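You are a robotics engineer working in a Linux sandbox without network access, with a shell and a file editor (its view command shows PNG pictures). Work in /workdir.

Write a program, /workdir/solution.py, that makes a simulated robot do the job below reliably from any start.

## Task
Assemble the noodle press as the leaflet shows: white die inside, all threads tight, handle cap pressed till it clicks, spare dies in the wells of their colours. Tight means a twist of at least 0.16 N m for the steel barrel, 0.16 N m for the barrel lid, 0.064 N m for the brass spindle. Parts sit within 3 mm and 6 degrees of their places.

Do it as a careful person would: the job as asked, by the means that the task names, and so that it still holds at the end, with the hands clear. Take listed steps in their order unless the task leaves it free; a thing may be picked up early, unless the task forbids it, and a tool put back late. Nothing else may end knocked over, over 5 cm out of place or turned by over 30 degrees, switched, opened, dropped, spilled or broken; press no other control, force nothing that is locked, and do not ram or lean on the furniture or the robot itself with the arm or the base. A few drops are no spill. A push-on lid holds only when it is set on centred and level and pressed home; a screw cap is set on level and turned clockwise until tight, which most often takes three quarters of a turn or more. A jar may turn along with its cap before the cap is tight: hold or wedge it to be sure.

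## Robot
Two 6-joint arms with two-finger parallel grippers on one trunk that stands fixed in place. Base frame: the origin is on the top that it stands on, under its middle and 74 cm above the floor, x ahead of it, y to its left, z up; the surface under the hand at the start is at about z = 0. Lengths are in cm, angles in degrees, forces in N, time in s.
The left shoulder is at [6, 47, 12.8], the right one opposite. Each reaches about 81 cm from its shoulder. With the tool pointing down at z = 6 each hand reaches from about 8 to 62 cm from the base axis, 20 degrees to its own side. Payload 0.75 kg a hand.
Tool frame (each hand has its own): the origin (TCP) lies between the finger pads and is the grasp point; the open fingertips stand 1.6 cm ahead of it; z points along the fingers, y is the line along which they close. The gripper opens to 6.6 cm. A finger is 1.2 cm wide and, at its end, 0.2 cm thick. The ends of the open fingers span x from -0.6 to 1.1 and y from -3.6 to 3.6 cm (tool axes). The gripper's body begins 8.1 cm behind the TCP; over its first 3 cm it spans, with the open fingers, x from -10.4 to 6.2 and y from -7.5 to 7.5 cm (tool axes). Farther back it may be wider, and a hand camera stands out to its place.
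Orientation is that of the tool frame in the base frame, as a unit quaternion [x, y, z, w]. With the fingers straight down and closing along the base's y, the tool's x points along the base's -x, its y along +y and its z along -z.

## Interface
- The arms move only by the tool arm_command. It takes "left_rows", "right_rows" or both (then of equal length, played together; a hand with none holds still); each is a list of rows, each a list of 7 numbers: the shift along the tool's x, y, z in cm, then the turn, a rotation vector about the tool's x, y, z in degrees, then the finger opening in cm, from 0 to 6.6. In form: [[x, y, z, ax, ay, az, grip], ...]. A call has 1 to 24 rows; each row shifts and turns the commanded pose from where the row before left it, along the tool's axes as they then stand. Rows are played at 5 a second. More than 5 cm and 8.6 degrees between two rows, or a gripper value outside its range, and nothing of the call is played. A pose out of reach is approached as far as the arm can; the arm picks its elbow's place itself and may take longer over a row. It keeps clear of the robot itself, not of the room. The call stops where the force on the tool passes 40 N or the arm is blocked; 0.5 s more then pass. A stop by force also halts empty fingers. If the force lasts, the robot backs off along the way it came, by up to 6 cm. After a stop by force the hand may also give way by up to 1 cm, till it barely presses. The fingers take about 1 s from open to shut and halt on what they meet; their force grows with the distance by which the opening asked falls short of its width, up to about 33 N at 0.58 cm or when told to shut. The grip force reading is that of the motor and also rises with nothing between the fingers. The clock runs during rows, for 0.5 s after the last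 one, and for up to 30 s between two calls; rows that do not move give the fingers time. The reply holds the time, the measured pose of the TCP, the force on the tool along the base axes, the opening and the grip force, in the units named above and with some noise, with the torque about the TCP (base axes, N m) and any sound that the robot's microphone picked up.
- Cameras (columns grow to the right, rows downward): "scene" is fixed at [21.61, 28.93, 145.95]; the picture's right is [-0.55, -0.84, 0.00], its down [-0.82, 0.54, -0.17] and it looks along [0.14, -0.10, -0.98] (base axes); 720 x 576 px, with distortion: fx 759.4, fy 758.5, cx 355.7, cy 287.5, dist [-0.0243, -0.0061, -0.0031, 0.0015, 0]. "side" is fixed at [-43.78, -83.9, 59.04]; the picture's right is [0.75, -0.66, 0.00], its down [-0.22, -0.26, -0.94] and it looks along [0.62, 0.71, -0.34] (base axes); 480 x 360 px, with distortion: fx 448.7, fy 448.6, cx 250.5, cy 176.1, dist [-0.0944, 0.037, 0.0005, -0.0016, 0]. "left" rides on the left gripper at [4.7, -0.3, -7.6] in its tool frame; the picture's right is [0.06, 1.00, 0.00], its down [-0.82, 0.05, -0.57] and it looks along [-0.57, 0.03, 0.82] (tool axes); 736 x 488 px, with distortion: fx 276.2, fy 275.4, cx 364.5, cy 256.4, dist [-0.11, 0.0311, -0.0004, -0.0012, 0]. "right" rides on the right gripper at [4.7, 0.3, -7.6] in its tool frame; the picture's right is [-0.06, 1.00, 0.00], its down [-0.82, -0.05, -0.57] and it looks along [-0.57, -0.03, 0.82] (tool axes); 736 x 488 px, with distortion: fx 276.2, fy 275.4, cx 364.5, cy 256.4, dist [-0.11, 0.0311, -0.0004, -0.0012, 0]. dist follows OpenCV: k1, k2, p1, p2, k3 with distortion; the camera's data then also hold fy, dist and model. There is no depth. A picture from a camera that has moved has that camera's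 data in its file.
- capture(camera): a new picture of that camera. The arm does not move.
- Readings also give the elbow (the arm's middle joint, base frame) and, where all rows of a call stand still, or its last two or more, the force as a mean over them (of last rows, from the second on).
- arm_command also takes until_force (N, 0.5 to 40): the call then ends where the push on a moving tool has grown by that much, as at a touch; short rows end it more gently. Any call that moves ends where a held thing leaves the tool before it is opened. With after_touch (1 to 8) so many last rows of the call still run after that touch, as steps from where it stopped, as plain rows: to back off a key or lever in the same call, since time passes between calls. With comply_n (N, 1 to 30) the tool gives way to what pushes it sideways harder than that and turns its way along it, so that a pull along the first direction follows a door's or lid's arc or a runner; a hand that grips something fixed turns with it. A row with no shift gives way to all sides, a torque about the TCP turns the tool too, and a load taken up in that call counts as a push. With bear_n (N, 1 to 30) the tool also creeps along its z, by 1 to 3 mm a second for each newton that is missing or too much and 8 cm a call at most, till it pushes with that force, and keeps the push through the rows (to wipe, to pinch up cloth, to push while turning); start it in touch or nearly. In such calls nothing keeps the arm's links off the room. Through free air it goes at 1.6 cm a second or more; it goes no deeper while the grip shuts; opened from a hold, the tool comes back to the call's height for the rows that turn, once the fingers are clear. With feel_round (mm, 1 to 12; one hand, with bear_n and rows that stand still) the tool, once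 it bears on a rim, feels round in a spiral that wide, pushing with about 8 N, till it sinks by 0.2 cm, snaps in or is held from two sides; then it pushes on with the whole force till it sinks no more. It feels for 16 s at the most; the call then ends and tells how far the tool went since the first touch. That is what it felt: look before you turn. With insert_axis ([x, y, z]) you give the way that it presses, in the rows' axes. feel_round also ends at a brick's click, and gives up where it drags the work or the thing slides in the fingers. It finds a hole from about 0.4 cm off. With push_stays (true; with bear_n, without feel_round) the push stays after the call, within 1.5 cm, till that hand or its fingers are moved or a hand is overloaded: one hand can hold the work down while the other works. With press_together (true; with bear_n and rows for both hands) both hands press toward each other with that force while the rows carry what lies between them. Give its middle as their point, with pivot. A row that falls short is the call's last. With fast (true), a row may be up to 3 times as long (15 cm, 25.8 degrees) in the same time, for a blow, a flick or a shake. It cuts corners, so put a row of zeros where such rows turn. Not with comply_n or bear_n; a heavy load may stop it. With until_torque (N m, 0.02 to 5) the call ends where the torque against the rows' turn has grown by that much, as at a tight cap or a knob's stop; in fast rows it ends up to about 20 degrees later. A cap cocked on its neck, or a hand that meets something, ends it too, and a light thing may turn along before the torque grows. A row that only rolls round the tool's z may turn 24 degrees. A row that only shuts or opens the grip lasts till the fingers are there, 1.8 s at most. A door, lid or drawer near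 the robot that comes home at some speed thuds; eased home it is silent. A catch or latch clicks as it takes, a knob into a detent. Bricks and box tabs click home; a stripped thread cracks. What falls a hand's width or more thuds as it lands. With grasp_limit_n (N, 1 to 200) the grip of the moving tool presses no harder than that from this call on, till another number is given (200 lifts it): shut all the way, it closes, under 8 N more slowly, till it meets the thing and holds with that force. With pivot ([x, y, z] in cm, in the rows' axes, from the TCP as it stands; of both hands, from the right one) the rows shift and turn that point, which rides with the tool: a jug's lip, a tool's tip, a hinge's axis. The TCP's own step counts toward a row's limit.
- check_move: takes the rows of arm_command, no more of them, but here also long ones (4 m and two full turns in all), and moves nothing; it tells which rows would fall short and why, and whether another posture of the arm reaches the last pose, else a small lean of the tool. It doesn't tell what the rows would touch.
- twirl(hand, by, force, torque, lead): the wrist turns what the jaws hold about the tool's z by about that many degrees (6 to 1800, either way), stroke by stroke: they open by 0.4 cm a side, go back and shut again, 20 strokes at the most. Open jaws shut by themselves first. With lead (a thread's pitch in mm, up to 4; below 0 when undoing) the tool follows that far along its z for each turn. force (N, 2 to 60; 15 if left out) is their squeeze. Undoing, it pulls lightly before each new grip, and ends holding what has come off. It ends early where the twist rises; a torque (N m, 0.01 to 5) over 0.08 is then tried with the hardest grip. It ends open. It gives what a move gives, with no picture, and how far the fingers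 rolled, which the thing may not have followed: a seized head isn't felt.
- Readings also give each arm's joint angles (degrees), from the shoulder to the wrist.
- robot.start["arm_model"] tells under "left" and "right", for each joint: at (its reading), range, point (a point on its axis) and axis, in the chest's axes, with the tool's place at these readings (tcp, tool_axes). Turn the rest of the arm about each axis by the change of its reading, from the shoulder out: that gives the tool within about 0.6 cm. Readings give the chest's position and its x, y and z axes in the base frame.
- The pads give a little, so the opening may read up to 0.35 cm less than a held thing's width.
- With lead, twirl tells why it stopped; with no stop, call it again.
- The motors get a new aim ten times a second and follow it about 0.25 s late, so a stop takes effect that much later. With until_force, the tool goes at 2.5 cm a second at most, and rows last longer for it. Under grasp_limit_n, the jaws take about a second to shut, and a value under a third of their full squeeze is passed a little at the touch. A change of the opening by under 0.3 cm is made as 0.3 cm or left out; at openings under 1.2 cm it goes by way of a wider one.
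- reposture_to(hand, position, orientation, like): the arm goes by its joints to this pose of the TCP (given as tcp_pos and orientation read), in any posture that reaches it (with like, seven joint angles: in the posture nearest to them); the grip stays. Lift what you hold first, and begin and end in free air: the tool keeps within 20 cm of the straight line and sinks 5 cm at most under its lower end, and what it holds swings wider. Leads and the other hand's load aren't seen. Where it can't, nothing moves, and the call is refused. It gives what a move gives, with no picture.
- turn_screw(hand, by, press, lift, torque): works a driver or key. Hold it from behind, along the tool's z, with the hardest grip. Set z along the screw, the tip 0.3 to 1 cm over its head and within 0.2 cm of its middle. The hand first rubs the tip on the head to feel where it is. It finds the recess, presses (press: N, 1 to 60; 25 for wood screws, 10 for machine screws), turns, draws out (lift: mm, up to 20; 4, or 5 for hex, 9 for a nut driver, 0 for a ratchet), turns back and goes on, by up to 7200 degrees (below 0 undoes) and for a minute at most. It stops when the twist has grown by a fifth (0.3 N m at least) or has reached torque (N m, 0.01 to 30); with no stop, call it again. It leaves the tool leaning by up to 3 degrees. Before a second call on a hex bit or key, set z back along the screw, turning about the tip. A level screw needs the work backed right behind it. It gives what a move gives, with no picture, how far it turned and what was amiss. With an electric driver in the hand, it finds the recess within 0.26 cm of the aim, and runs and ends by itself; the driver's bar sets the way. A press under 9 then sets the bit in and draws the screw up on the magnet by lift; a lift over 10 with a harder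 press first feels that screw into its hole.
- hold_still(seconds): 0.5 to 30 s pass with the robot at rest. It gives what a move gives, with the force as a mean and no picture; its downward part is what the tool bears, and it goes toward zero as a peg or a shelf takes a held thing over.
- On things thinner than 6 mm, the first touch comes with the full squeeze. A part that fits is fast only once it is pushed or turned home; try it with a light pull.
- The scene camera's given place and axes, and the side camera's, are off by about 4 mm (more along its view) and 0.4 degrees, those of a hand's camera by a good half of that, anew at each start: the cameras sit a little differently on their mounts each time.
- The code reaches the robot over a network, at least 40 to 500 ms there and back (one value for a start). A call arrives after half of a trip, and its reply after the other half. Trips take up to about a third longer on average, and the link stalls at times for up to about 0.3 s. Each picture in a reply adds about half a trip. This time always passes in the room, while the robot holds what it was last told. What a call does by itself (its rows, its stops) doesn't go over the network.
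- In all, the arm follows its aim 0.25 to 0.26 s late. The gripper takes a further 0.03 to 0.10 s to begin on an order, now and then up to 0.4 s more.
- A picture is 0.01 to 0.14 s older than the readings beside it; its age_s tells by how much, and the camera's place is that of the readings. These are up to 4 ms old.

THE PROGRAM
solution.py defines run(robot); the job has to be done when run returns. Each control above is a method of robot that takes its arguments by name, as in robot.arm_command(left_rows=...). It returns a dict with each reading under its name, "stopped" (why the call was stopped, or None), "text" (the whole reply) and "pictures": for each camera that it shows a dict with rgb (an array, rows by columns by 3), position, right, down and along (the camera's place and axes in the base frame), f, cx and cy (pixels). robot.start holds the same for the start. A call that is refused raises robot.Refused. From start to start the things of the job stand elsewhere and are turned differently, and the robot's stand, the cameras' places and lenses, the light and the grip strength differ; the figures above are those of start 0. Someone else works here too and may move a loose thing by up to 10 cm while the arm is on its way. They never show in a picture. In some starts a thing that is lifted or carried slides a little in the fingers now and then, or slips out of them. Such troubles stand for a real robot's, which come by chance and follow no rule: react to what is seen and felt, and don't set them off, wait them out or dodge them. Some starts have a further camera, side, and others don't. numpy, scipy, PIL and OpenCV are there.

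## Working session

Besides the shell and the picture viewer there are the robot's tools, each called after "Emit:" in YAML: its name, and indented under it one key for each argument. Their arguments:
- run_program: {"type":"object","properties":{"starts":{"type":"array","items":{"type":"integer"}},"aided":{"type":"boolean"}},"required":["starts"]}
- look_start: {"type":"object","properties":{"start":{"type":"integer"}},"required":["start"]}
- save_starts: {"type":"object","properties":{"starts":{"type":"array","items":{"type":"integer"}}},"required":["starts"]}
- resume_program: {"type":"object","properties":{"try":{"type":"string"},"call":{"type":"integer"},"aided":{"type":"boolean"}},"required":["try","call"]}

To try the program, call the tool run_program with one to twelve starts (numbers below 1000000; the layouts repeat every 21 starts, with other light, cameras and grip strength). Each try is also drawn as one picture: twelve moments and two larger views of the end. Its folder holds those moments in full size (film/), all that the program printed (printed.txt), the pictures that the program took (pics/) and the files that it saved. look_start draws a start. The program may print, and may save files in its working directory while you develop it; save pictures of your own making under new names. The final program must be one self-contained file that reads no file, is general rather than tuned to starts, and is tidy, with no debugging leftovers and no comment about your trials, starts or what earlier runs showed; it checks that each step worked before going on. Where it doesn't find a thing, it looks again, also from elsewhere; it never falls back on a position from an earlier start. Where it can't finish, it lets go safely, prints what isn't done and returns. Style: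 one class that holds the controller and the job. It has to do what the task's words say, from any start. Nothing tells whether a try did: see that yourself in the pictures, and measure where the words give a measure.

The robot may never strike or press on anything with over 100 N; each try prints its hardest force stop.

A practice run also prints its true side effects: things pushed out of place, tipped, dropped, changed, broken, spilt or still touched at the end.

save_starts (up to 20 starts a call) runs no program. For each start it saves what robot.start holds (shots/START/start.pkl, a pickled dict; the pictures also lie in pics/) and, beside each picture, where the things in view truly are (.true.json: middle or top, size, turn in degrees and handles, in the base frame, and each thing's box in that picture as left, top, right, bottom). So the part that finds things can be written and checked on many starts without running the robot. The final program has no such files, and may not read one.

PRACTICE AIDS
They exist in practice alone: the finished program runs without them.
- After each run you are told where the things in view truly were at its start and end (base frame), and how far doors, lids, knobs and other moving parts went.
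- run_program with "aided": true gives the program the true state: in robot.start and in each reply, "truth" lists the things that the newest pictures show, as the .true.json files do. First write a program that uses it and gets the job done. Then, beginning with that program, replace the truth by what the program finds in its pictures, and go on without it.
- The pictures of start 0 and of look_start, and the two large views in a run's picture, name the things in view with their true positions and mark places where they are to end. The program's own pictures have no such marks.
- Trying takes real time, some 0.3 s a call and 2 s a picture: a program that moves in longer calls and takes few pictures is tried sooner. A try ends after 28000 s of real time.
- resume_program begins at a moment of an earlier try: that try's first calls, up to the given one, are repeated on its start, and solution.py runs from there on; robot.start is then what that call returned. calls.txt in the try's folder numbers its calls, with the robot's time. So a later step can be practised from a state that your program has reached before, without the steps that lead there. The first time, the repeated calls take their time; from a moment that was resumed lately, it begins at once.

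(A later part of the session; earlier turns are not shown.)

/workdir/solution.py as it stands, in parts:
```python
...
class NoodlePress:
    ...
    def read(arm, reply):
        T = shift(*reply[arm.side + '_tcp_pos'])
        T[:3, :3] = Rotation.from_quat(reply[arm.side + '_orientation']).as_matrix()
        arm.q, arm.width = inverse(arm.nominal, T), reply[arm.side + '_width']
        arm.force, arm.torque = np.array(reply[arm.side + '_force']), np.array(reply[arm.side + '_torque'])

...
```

```bash
cd /workdir && cat dev/hooks.py dev/full.py dev/build.py && python3 dev/build.py dev/drops.py && python3 -c "import ast;ast.parse(open('solution.py').read())" && tail -22 solution.py | head -5
```

```text
# ======== development hooks (not part of the final program)
import os as _os, pickle as _pickle, time as _time, types as _types, traceback as _tb
np.set_printoptions(linewidth=200, suppress=True, precision=2)
def _plain(a): return Record(**{k: v for k, v in vars(a).items() if k not in ('base', 'held', 'lens')})
class _Out(_pickle.Pickler):
    def persistent_id(self, o):
        if isinstance(o, _types.FunctionType) and globals().get(o.__name__) is o: return ('f', o.__name__)
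        for k, v in SHAPES.items():
            if o is v: return ('s', k)
        if isinstance(o, np.ndarray) and o.ndim == 3 and o.shape[0] > 400 and o.shape[2] == 3: return ('i', cv2.imencode('.jpg', np.clip(o, 0, 255).astype(np.uint8), [cv2.IMWRITE_JPEG_QUALITY, 97])[1].tobytes())
        if isinstance(o, np.ndarray) and o.shape == (488, 736): return ('m', cv2.imencode('.png', o)[1].tobytes())
class _In(_pickle.Unpickler):
    def persistent_load(self, p):
        if p[0] == 'i': return cv2.imdecode(np.frombuffer(p[1], np.uint8), 1).astype(np.float32)
        if p[0] == 'm': return cv2.imdecode(np.frombuffer(p[1], np.uint8), 0)
        return globals()[p[1]] if p[0] == 'f' else SHAPES[p[1]]
class _Counting:
    def __init__(self, robot, d): self._r, self._d, self.start, self.Refused = robot, d, robot.start, getattr(robot, 'Refused', Exception)
    def __getattr__(self, name):
        def f(**kw):
            d = self._d; r = getattr(self._r, name)(**kw); d.ncall += 1; d.now = r.get('time', d.now); d.reply = r
            extra = {k: v for k, v in kw.items() if 'rows' not in k}
            text = ' '.join(l for l in r['text'].split('\n') if not l.startswith(('left', 'right', 'chest', 'time')))
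            if name != 'capture' and (r['stopped'] or text.strip() not in ('', 'ok')): d.log(name, r['stopped'], '|', text, {k: r[k] for k in r if 'sound' in k or 'heard' in k} or '')
            return r
        return f
class Dev(NoodlePress):
    SKIP = ('robot', 'logf', 'moves', 'reply', 't0')
    def __init__(self, robot, restore=None, log=True):
        self.moves = []; self.nview = 0; self.ncall = 0; self.tag = ''; self.now = 0; self.t0 = _time.time(); self.logf = None
        if log:
            _os.makedirs('obs', exist_ok=True); self.logf = open('log.txt', 'w')
        if restore:
            self.__dict__.update(_In(open(restore, 'rb')).load()); self.robot = robot and _Counting(robot, self)
            for arm in self.arms: arm.moves = getattr(arm, 'moves', 0)
            for p in self.parts: p.tries, p.turned = getattr(p, 'tries', 0), getattr(p, 'turned', 0)
            if robot:
                for arm in self.arms: self.read(arm, robot.start)
        else: super().__init__(_Counting(robot, self))
    def log(self, *a):
        print('[%d %.0fs]' % (self.ncall, self.now), *['%.2f' % x if isinstance(x, (float, np.floating)) else x for x in a], file=self.logf, flush=True)
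    note = log
    def save(self, name, views=False):
        state = {k: v for k, v in vars(self).items() if k not in self.SKIP}
        if not views: state.update(views=[], sights=[Record(**{**vars(s), 'view': None}) for s in self.sights])
        _Out(open('ck_%s.pkl' % name, 'wb')).dump(state); self.log('CHECKPOINT', name)
    def follow(self, arm, path, *a, **kw):
        stop = super().follow(arm, path, *a, **kw)
        self.moves.append(dict(side=arm.side, call=self.ncall, goal=path[-1] - arm.offset, start=path[0] - arm.offset, q=arm.q, aim=inverse(arm.nominal, arm.aim), stop=stop, kw=kw, force=arm.force, held=arm.held and arm.held.name))
        return stop
    def look(self, arm):
        v = super().look(arm)
        pic = dict(self.reply['pictures'][arm.side]); pic['rgb'] = cv2.imencode('.png', pic['rgb'])[1]
        _pickle.dump(dict(pic=pic, side=arm.side, T=v.T, q=v.q, width=arm.width, tool=self.tool(arm), tag=self.tag, call=self.ncall, held=arm.held and arm.held.name, hold=arm.hold,
                          free=cv2.imencode('.png', v.free)[1], things=[(t.name, t.kind, t.T) for t in self.things], truth=self.reply.get('truth')), open('obs/%03d.pkl' % self.nview, 'wb'))
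        if self.tag: self.log('view', self.nview)
        v.number = self.nview; self.nview += 1
        return v
    def dump(self):
        _pickle.dump(dict(moves=self.moves, arms=[_plain(a) for a in self.arms], foot=self.foot and self.foot.T,
                          sights=[(s.arm.side, s.q, s.weight, s.seen) for s in self.sights]), open('obs/end.pkl', 'wb'))
    def mount(self, part):
        self.save('%d' % self.ncall); self.log('MOUNT', part.name); super().mount(part)
    def recover(self):
        self.save('%d' % self.ncall); self.log('RECOVER'); super().recover()
    def get_bearings(self):
        if self.foot.T is None:
            super().get_bearings(); self.save('%d' % self.ncall)
            self.log('STOCK', '; '.join('%s %.2f' % (t.name, t.score) + (' MISSING' if t.T is None else '') for t in self.things[2:]), '| ', self.left.offset, self.right.offset)
    def part(self, name, k=0): return [p for p in self.parts if p.name == name][k]
    def truth(self, name):
        for t in (self.reply.get('truth') or {}).get('things', []) if isinstance(self.reply.get('truth'), dict) else (self.reply.get('truth') or []):
            if name.split()[-1] in t['name'] and name.split()[0] in t['name']: self.log('truth', t['name'], t['centre'], t['yaw'], t['tilt'])
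    def feel(self, arm, most, step=0.25):
        T0 = self.tool(arm)
        for k in range(1, int(most / step) + 1):
            T = shift(z=-k * step) @ T0; self.slide(arm, T, rest=1, free=False); lag = (self.tool(arm) - T)[2, 3]
            if lag > 0.2: break
        self.log('felt', k, lag, step_of(inv(self.foot.T) @ (arm.held.T if arm.held else self.tool(arm))), arm.force, arm.width)
    def adopt(self, arm, grip=None):
        T = arm.aim = forward(arm.nominal, arm.q + trail(arm.q, 0)); arm.moves = 0
        if grip is not None: arm.grip = grip
        self.call(arm, 'reposture_to', hand=arm.side, position=list(T[:3, 3]), orientation=list(Rotation.from_matrix(T[:3, :3]).as_quat()), like=[float(x) for x in getattr(self, 'reply', self.robot.start)[arm.side + '_joint angles']])
def run(robot):
    d = Dev(robot); d.tag = 'job'
    try: d.assemble()
    except Exception: d.log(_tb.format_exc()); print('CRASH')
    finally:
        d.dump(); print('real %.0f robot %.0f calls %d' % (_time.time() - d.t0, d.now, d.ncall))
"""build.py [dev-script]: joins src/*.py (and, for development, the hooks and a script) into solution.py"""
import sys, glob, re
src = ''.join(open(f).read() for f in sorted(glob.glob('/workdir/src/*.py')))
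if len(sys.argv) > 1:
    src += open('/workdir/dev/hooks.py').read() + open(sys.argv[1]).read()
else:
    src = ''.join(l for l in src.splitlines(True) if not re.match(r'\s*self\.note\(', l))
open('/workdir/solution.py', 'w').write(src)
compile(src, 'solution.py', 'exec')
        T = arm.aim = forward(arm.nominal, arm.q + trail(arm.q, 0)); arm.moves = 0
        if grip is not None: arm.grip = grip
        self.call(arm, 'reposture_to', hand=arm.side, position=list(T[:3, 3]), orientation=list(Rotation.from_matrix(T[:3, :3]).as_quat()), like=[float(x) for x in getattr(self, 'reply', self.robot.start)[arm.side + '_joint angles']])
class Dropper(Dev):
    def travel(self, arm, goal):
```

```bash
cd /workdir && rm dev/drops.py && python3 dev/build.py dev/full.py && cd dev && (time timeout 550 python3 mock2.py 0 5) 2>&1 | tail -12
```

```text
The press is assembled.
0 cpu 49 robot 1316 calls 533
The press is assembled.
5 cpu 31 robot 1589 calls 664

real	1m20.677s
user	1m40.015s
sys	0m0.451s
```

```bash
cd /workdir && cat src/d_search.py src/b_parts.py src/f_grips.py
```

```text
# ---------------------------------------------------------------- finding parts

CELL, LAYER = 0.2, 0.4


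def edge_volume(views, low, high, top):
    """For each height, how well the views agree on a level edge at each place, and its direction."""
    grid = np.stack(np.meshgrid(np.arange(low[0], high[0], CELL), np.arange(low[1], high[1], CELL), [0.0],
                                indexing='ij'), -1)[:, :, 0]
    heights = np.arange(0, top, LAYER)
    field = np.zeros((len(heights), 2, *grid.shape[:2]), np.float32)
    weights = np.full((len(heights), 1, *grid.shape[:2]), 0.4, np.float32)
    for view in views:
        useful = np.argwhere(worth(view, grid[::5, ::5]) > 0) * 5
        if not len(useful):
            continue
        rows, columns = (slice(max(a - 15, 0), b + 15) for a, b in zip(useful.min(0), useful.max(0)))
        patch, image = grid[rows, columns], cv2.GaussianBlur(view.image, (0, 0), 0.8)
        way = view.T[:3, 3] - patch
        weight = np.clip((48 - norm(way)) / 18, 0, 1) * np.clip((unit(way)[..., 2] - 0.5) / 0.3, 0, 1)
        for k, z in enumerate(heights):
            uv = pixels(view, patch + [0, 0, z])
            seen = weight * cv2.erode(np.uint8(shown(view, uv)), np.ones((3, 3)))
            field[k, :, rows, columns] += edge_field(sample(image, uv)).transpose(2, 0, 1) * seen
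            weights[k, 0, rows, columns] += seen
    return Record(grid=grid, field=field / weights)


def stance_scores(volume, part):
    """How well the part, shifted to each cell of the volume, matches the edges there."""
    eye = np.array([0.1, 0.2, 300])
    points, ways, off = edges(part, eye, 0.7 if part.kind in ('bowl', 'bridge') else 0.45)
    keep = ~hidden([part], off, eye) & (norm(ways[:, :2]) > 0.6)
    size = volume.grid.shape[:2]
    scores = np.zeros(size, np.float32)
    cells = np.round(points[keep] / [CELL, CELL, LAYER]).astype(int)
    for (i, j, k), (c, s) in zip(cells, unit(ways[keep, :2])):
        if 0 <= k < len(volume.field):
            here = tuple(slice(max(-d, 0), max(n - max(d, 0), 0)) for d, n in zip((i, j), size))
            there = tuple(slice(max(d, 0), max(n + min(d, 0), 0)) for d, n in zip((i, j), size))
            scores[here] += np.float32(c * c - s * s) * volume.field[k, 0][there]
            scores[here] -= np.float32(2 * c * s) * volume.field[k, 1][there]
    return scores / max(len(cells), 1)


def stances(kind, board_yaw, fallen):
    """The ways in which a part may be turned as it lies about: flat or propped on the board's edge, unless it has fallen."""
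    if fallen:
        return [rz(a) @ ry(lean) for lean in {'bowl': (0, 15), 'bridge': (0, 15, 30)}.get(kind, (0, 20, 45, 70, 90, 115))
                for a in range(0, 360, 15 if lean else 360 if kind in ROUND else 10)]
    if kind in ('bridge', 'handle'):
        return [rz(a) for a in range(0, 180, 6)]
    if kind == 'pillar':
        return [rz(0), *(rz(a) @ ry(90) for a in range(0, 180, 12))]
    if kind == 'spindle':
        return [rz(a) @ ry(90) for a in range(0, 360, 12)]
    if kind in ('die', 'piston', 'lid', 'barrel'):
        return [rz(0), *(rz(board_yaw + a) @ ry(lean) for a in range(0, 360, 90) for lean in (17, 30))]
    return [rz(0)]


def resting(part, height):
    """The part's pose when it is lowered onto a level at that height."""
    return shift(z=height - apply(part.T, corners(part))[:, 2].min()) @ part.T


def explain(volume, known):
    """Takes the edges of a known thing out of the volume."""
    near = norm(volume.grid[..., :2] - centre(known)[:2]) < norm(corners(known)).max() + 1
    for k, layer in enumerate(volume.field):
        layer[:, near] *= np.min([gaps([known], volume.grid[near] + [0, 0, k * LAYER + dz], 1) for dz in (-0.6, 0, 0.6)], 0) > 0.3


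def without(view, known):
    """A copy of the view that is blind along the edges of known things."""
    view = Record(**{**vars(view), 'free': view.free.copy()})
    for u, v in outline(view, known, spacing=2.5)[1].round().astype(int).tolist():
        cv2.circle(view.free, (u, v), 2, 0, -1)
    return view


def candidates(volume, kind, turns, levels, count):
    """Places where a part best matches the volume, each with its likeliest poses.

    levels are pairs of a height on which the part may rest and the cells where it may do so.
    """
    levels = [(height, cells) for height, cells in levels if cells.any()]
    poses, scores, heights, found = [], [], [], []
    for R in turns if levels else ():
        poses.append(resting(thing(kind, R @ shift(z=-middle(kind))), 0))
        stack = [stance_scores(volume, thing(kind, shift(z=height) @ poses[-1])) * cells for height, cells in levels]
        scores.append(np.max(stack, 0).ravel())
        heights.append(np.argmax(stack, 0).astype(np.uint8).ravel())
    scores, grid = np.array(scores), volume.grid.reshape(-1, 3)
    best = scores.max(0, initial=0)
    while len(found) < count and best.max() > 0.06:
        near = np.flatnonzero(norm(grid - grid[best.argmax()]) < 1.6)
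        cells = near[scores[:, near].argmax(1)]
        found.append([shift(*grid[cells[k], :2], levels[heights[k][cells[k]]][0]) @ poses[k]
                      for k in np.argsort(-scores[:, near].max(1))[:4]])
        best[near] = -1
    return found


def locate(part, poses, views, known):
    """Fits of a part to the views: from these poses on, and then from the best so far, tipped each way."""
    if part.kind == 'handle':
        poses = [poses[0] @ about((0, 0, 0.6), rx(roll)) for roll in (0, 45, 90, -45)]
    if part.kind == 'spindle':
        poses = [*poses, about(centre(posed(part, poses[0])), rz(180)) @ poses[0]]
    fits, best = [], 0.33
    while poses:
        T = poses.pop(0)
        point = centre(posed(part, T))
        found = fit([posed(part, T)], best_views(views, point), shift(*point), [0.4, 0.4, 0.4, 10, 10, 10], known)
        fits.append(Record(score=found.score * (found.count > 25), T=levelled(part.kind, found.motion @ T)))
        lead = max(fits, key=lambda f: f.score)
        if lead.score < 0.25:
            break
        if not poses and best + 0.02 < lead.score < 0.76:
            best, point = lead.score, centre(posed(part, lead.T))
            poses = [about(point, turn(axis, angle)) @ lead.T for axis, angle in product(range(3), (-14, 14))]
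    return fits


def has_tint(part, views, hiders):
    """Whether a part at its pose shows its own colour in the views."""
    red, green, blue = colour(part, views, hiders) + 1
    chroma = np.log([red / blue, green / red])
    if part.tint in GREYS:
        return norm(chroma) < GREYS[part.tint] and (part.tint != 'black' or green < 115)
    return norm(chroma) > 0.3 and HUES[part.tint][0] < heading(chroma) < HUES[part.tint][1]


@cache
def middle(kind):
    return corners(thing(kind))[:, 2].max() / 2


def centre(part):
    return apply(part.T, [0, 0, middle(part.kind)])


def levelled(kind, T):
    """The same pose of a round part, turned about its own axis till its y is level."""
    if kind not in ROUND:
        return T @ about((0, 0, 0.6), rx(180)) if kind == 'handle' and tilt(T) > 90 else T
    if kind == 'pillar' and tilt(T) > 90:
        T = T @ about((0, 0, middle(kind)), rx(180))
    return shift(*T[:3, 3]) @ rz(heading(T[:3, 2]) if tilt(T) > 1e-3 else 0) @ ry(tilt(T))


def best_views(views, point, count=6):
    values = np.array([(worth(view, point[None]) + worth(view, point[None], 0))[0] / norm(view.T[:3, 3] - point) for view in views])
    return [views[k] for k in np.argsort(-values)[:count] if values[k] > 0]


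def colour(part, views, hiders=()):
    """The median colour of a part's upward faces."""
    points, ways = [], np.arange(0, 360, 20)
    for s in part.shape[:1]:
        for a, b, normal in zip(s.a[s.real], s.b[s.real], s.normal[s.real]):
            for share in (np.arange(int(norm(b - a) / 0.3)) + 0.5) / max(int(norm(b - a) / 0.3), 1):
                r, z = a + share * (b - a) + 0.03 * normal
                ring = part.T @ s.at @ rz(ways)
                points.append(apply(ring, [r, 0, z])[ring[:, 2, :3] @ [normal[0], 0, normal[1]] > 0.5])
    points, colours = np.vstack(points), [np.zeros((0, 3))]
    for view in views:
        uv = pixels(view, points)
        keep = shown(view, uv) & ~hidden([part, *hiders], points, view.T[:3, 3])
        if keep.any():
            colours.append(sample(view.image, uv[keep][None])[0])
    colours = np.vstack(colours)
    return np.median(colours, 0) if len(colours) else np.zeros(3)


# ---------------------------------------------------------------- the press and its parts

PLATE = 1.38            # height of the foot's plate
SPAN = 7.6              # from the press's axis to each pillar
WELLS = {'red': (-8.8, 6.6), 'green': (-8.8, 0), 'yellow': (-8.8, -6.6)}
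ROD = [(0, 1.2), (0.44, 1.2), (0.44, 2.6), (0.57, 2.6), (0.57, 5.62), (0.39, 5.8), (0, 5.8)]
SHAFT = [(0, 0), (0.39, 0), (0.58, 0.27), (0.58, 2.65), (1.28, 2.65), (1.28, 3.8)]
TIP = [(0.39, 4.95), (0.39, 5.7), (0.29, 5.85), (0, 5.85)]

# Each thread's lead, its turns, and the torque to be read at the end: what is asked and a margin for the wrist's friction.
THREADS = {'barrel': (0.3, 2, 0.28), 'lid': (0.3, 2, 0.28), 'spindle': (0.15, 6, 0.18)}

# The leaflet's steps: a part and its colour, what carries it and its place on that,
# how much higher than that place it is set on, and how far it has to be lowered for that.
STEPS = [('bowl', 'white', 'foot', shift(z=PLATE), 0, 0.4),
         ('pillar', 'steel', 'foot', shift(0, -SPAN, 1.47), 0, 1.2),
         ('pillar', 'steel', 'foot', shift(0, SPAN, 1.47), 0, 1.2),
         ('bridge', 'steel', 'foot', shift(z=7.17) @ rz(90), 0, 1.2),
         ('die', 'white', 'bridge', shift(z=1.05), 0, 0.7),
         ('barrel', 'steel', 'bridge', shift(z=1.07), 0.6, 1),
         ('piston', 'orange', 'bridge', shift(z=2.66), 0.9, 3.3),
         ('lid', 'steel', 'bridge', shift(z=6.06), 0.6, 0.3),
         ('spindle', 'brass', 'bridge', shift(z=6.63), 0.9, 0.85),
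         ('handle', 'steel', 'bridge', shift(z=10.43), 0, 2.05),
         ('cap', 'black', 'bridge', shift(z=11.63), 0.2, 0.65),
         *(('die', tint, 'foot', shift(*xy, 1.44), 0, 0.4) for tint, xy in WELLS.items())]

# Each shape stands on its origin, the way up that it has in the press; the foot's origin is on the press's axis.
SHAPES = {
    'board': [prism(rectangle(-17, 17, -37, 37), 0, 1.2, floor=False)],
    'foot': [prism(rectangle(-11.8, 6, -9.98, 9.98, 1.8), 0, 1.24, floor=False),
             lathe([(3.01, PLATE), (3.25, PLATE), (3.25, 1.77), (3.01, 1.77)]),
             *[lathe([(0.62, PLATE), (1.26, PLATE), (1.26, 2.66), (0.62, 2.66)], shift(0, y), mute=[0])
               for y in (-SPAN, SPAN)],
             *[lathe([(0, PLATE), (2.51, PLATE), (2.51, 1.85), (2.26, 1.85), (2.26, 1.44), (0, 1.44)], shift(*xy))
               for xy in WELLS.values()]],
    'holder': [lathe([(0.6, 0), (1.25, 0), (1.25, 2.2), (0.6, 2.2)], mute=[0])],
    'bowl': [lathe([(0, 0), (2.72, 0), (2.77, 0.25), (3.99, 1.17), (4.99, 2.47), (5.51, 3.97), (5.32, 4.1),
                    (4.69, 2.57), (3.69, 1.37), (2.44, 0.55), (0, 0.55)])],
    'pillar': [lathe([(0, 0), (0.38, 0), (0.51, 0.25), (0.51, 1.19), (0.9, 1.19), (0.9, 5.71), (0.51, 5.71),
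                      (0.51, 6.65), (0.38, 6.9), (0, 6.9)])],
    'bridge': [lathe([(1.68, 0), (3.1, 0), (3.1, 1.07), (2.46, 1.07), (2.46, 1.76), (2.26, 1.76), (2.26, 1.05),
                      (1.68, 1.05)]),
               *[lathe([(0.57, 0), (1.5, 0), (1.5, 1.07), (0.57, 1.07)], shift(x)) for x in (-SPAN, SPAN)],
               *[prism(rectangle(x, x + 4, -1.17, 1.17), 0, 1.071, mute=[1, 3]) for x in (-6.7, 2.7)]],
    'die': [lathe([(0, 0), (2, 0), (2.1, 0.1), (2.1, 1.35), (2.05, 1.56), (0, 1.56)])],
    'barrel': [lathe([(2.55, 0), (2.9, 0), (2.9, 1.12), (2.5, 1.32), (2.5, 5.8), (2.26, 5.8), (2.26, 0.9),
                      (2.55, 0.9)])],
    'piston': [lathe([(0, 0), (2, 0), (2.1, 0.1), (2.1, 0.78), (0.69, 0.78), (0.69, 3.66), (0.6, 3.8), (0, 3.8)])],
    'lid': [lathe([(2.55, 0), (2.9, 0), (2.9, 1.3), (2.7, 1.5), (1.2, 1.5), (1.2, 2.3), (0.77, 2.3), (0.77, 0.85),
                   (2.55, 0.85)], mute=[7])],
    'spindle': [lathe([*SHAFT, (0.7, 3.8), (0.7, 4.95), *TIP], mute=[2, 3])],
    'hexagon': [lathe([*SHAFT, (0, 3.8)], mute=[2, 3]), prism(hexagon(0.755), 3.8, 4.95), lathe([(0, 4.95), *TIP])],
    'handle': [lathe([(0.74, 0), (1.25, 0), (1.25, 1.2), (0.74, 1.2)], mute=[0]),
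               *[lathe(ROD, shift(z=0.6) @ ry(a), mute=[1]) for a in (-90, 90)]],
    'cap': [lathe([(0, 0), (1, 0), (1, 1.2), (0.7, 1.5), (0, 1.5)])],
}

# The range of each colour's hue, and the most saturation that each grey shows.
HUES = {'red': (-60, -31), 'wood': (-33, -9), 'orange': (-32, -14), 'brass': (-25, -2), 'yellow': (-14, 8), 'green': (60, 135)}
GREYS = {'steel': 0.6, 'white': 0.35, 'black': 0.4}
PLAINEST_FIRST = ('bowl', 'bridge', 'barrel', 'lid', 'die', 'piston', 'handle', 'cap', 'holder', 'spindle', 'pillar')
ROUND = ('bowl', 'pillar', 'die', 'barrel', 'piston', 'lid', 'spindle', 'cap', 'holder')


def thing(kind, T=None, tint=None, **more):
    name = tint + ' die' if kind == 'die' and tint else kind
    return Record(kind=kind, tint=tint, name=name, shape=SHAPES[kind], T=T, **more)


def fixture(name, *solids, T=np.eye(4)):
    return Record(kind=name, name=name, shape=list(solids), T=T)


def surroundings(board):
    """What the arms keep out of, round a board at that pose."""
    return [fixture('walls', prism(rectangle(-80, 60, 52.5, 90), 0, 90), prism(rectangle(37, 60, -80, 80), 0, 90), T=board),
            fixture('leaflet', prism([(16.7, 0), (37.4, 0), (37.4, 28.5)], -52, -8, rx(90)), T=board),
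            fixture('cloth', prism(rectangle(-16, 9, -60, -42), 0, 2.5), T=board)]


TABLE = fixture('table', prism(rectangle(-60, 100, -90, 90), -20, 0))
POST = fixture('post', lathe([(0, 0), (6, 0), (6, 4), (3.5, 10), (3.5, 90), (0, 90)]))
WORK_AREA = np.array([(1, -44), (66, 58)])
ANYTHING = fixture('whatever may lie about', prism(rectangle(0, 70, -46, 60), 0, 8.5))


# ---------------------------------------------------------------- grips

def grips(site, width, reach, leans, cost=0.0, aside=0.25, spare=1.4, firm=True):
    """Ways to close the fingers along the y of a site on a part, with their tips reach beyond it."""
    return [Record(T=site @ ry(lean) @ DOWN @ shift(-aside, 0, reach - TIPS), width=width, cost=cost + (lean / 60) ** 2,
                   opening=min(width + spare, OPEN), firm=firm) for lean in leans]


def leans(most, step=15):
    return np.arange(-most, most + 1, step)


GRIPS = {
    'bowl': [g for a in (0, 180) for g in grips(shift(0, 5.0, 3.3) @ rx(-18) @ rz(a), 0.4, 0.7, leans(30))],
    'pillar': [*grips(shift(z=4.9), 1.8, 1.1, leans(30)), *grips(shift(z=4.7), 1.8, 0.4, leans(90), 0.2)],
    'bridge': [g for a in range(-90, 90, 30) for g in grips(shift(z=1.5) @ rz(90 + a), 4.9, 0.35, [0], abs(a) / 100)
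               + grips(shift(z=1.62) @ rz(90 + a), 4.9, 0.3, [-15, 15], 0.3 + abs(a) / 100)],
    'die': [*grips(shift(z=1.1), 4.2, 0.45, [0]), *grips(shift(z=1.05), 4.2, 0.3, leans(45), 0.1),
            *grips(shift(z=1.3), 4.2, 0.45, [0], 0.6), *grips(shift(z=1.35), 4.2, 0.28, leans(30), 0.9)],
    'barrel': grips(shift(z=4.3), 5, 1.3, leans(45)),
    'piston': grips(shift(z=3.3), 1.4, 0.5, leans(30, 10), spare=0.9) + grips(shift(z=2.8), 1.4, 0.6, leans(45), 0.3),
    'lid': [*grips(shift(z=0.7), 5.8, 0.5, [0]), *grips(shift(z=0.85), 5.8, 0.25, leans(45), 0.1),
            *grips(shift(z=2), 2.39, 0.36, [0], 0.6), *grips(shift(z=2.1), 2.39, 0.3, [-15, 15], 0.7)],
    'spindle': [*grips(shift(z=3.25), 2.56, 0.5, leans(90, 10)),
                *(g for z, width, reach in ((3.25, 2.56, 0.2), (1.7, 1.16, 0.25), (4.7, 1.4, 0.3)) for a in (0, 180)
                  for g in grips(shift(z=z) @ ry(90) @ rz(a), width, reach, leans(30), 3, spare=1, firm=False))],
    'handle': [*grips(shift(z=0.65), 2.5, 0.5, [0]), *grips(shift(z=0.8), 2.5, 0.3, leans(30), 0.1),
               *(g for x, roll in product((-3.3, 3.3), (0, 15, 30, 50, 70, -15, -30, -50, -70))
                 for g in grips(shift(x, 0, 0.6) @ rx(roll), 1.14, 0.22, [-20, 0, 20], 0.5, spare=0.9, firm=False))],
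    'cap': [*grips(shift(z=0.75), 2, 0.55, [0]), *grips(shift(z=0.85), 2, 0.3, leans(45), 0.1)],
}

TWISTS = {kind: grips(shift(z=z), width, reach, leans(32, 8), aside=0.1)
          for kind, z, width, reach in (('barrel', 4.3, 5, 1.3), ('lid', 0.65, 5.8, 0.45), ('spindle', 3.2, 2.56, 0.55))}


def symmetries(kind):
    """The turns that leave a part as it was."""
    turns = rz(np.arange(0, 360, 15 if kind in ROUND else 180))
    if kind in ('pillar', 'handle'):
        return np.vstack([turns, turns @ about((0, 0, middle(kind)), rx(180))])
    return turns


def eased(arm, T):
    """The tool pose T, leaning about its fingertips as little as brings it well within reach."""
    tips = apply(T, [0, 0, TIPS])
    outward = rz(heading(tips - arm.shoulder))
    for lean in range(0, 40, 2):
        leaned = about(tips, outward @ ry(-lean) @ inv(outward)) @ T
        if bend(arm, leaned) > LOWEST[2] + 9:
            return leaned
    return T


def tippings(part):
    """How a part may be tipped as it is set down: a handle that was found on its hub's rim drops flat from there."""
    if part.kind == 'handle' and tilt(part.T) > 20:
        return [about((0, -1.25 * side, 0), rx(35 * side)) for side in (-1, 1)]
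    return [np.eye(4)]


def lies(kind):
    """The ways in which a part may lie on a level."""
    if kind == 'spindle':
        return rz(np.arange(0, 360, 30)) @ ry(90)
    if kind == 'pillar':
        return np.array([rz(0), *(rz(np.arange(0, 180, 30)) @ ry(90))])
    return rz(np.arange(0, 180, 180 if kind in ROUND else 30))
```

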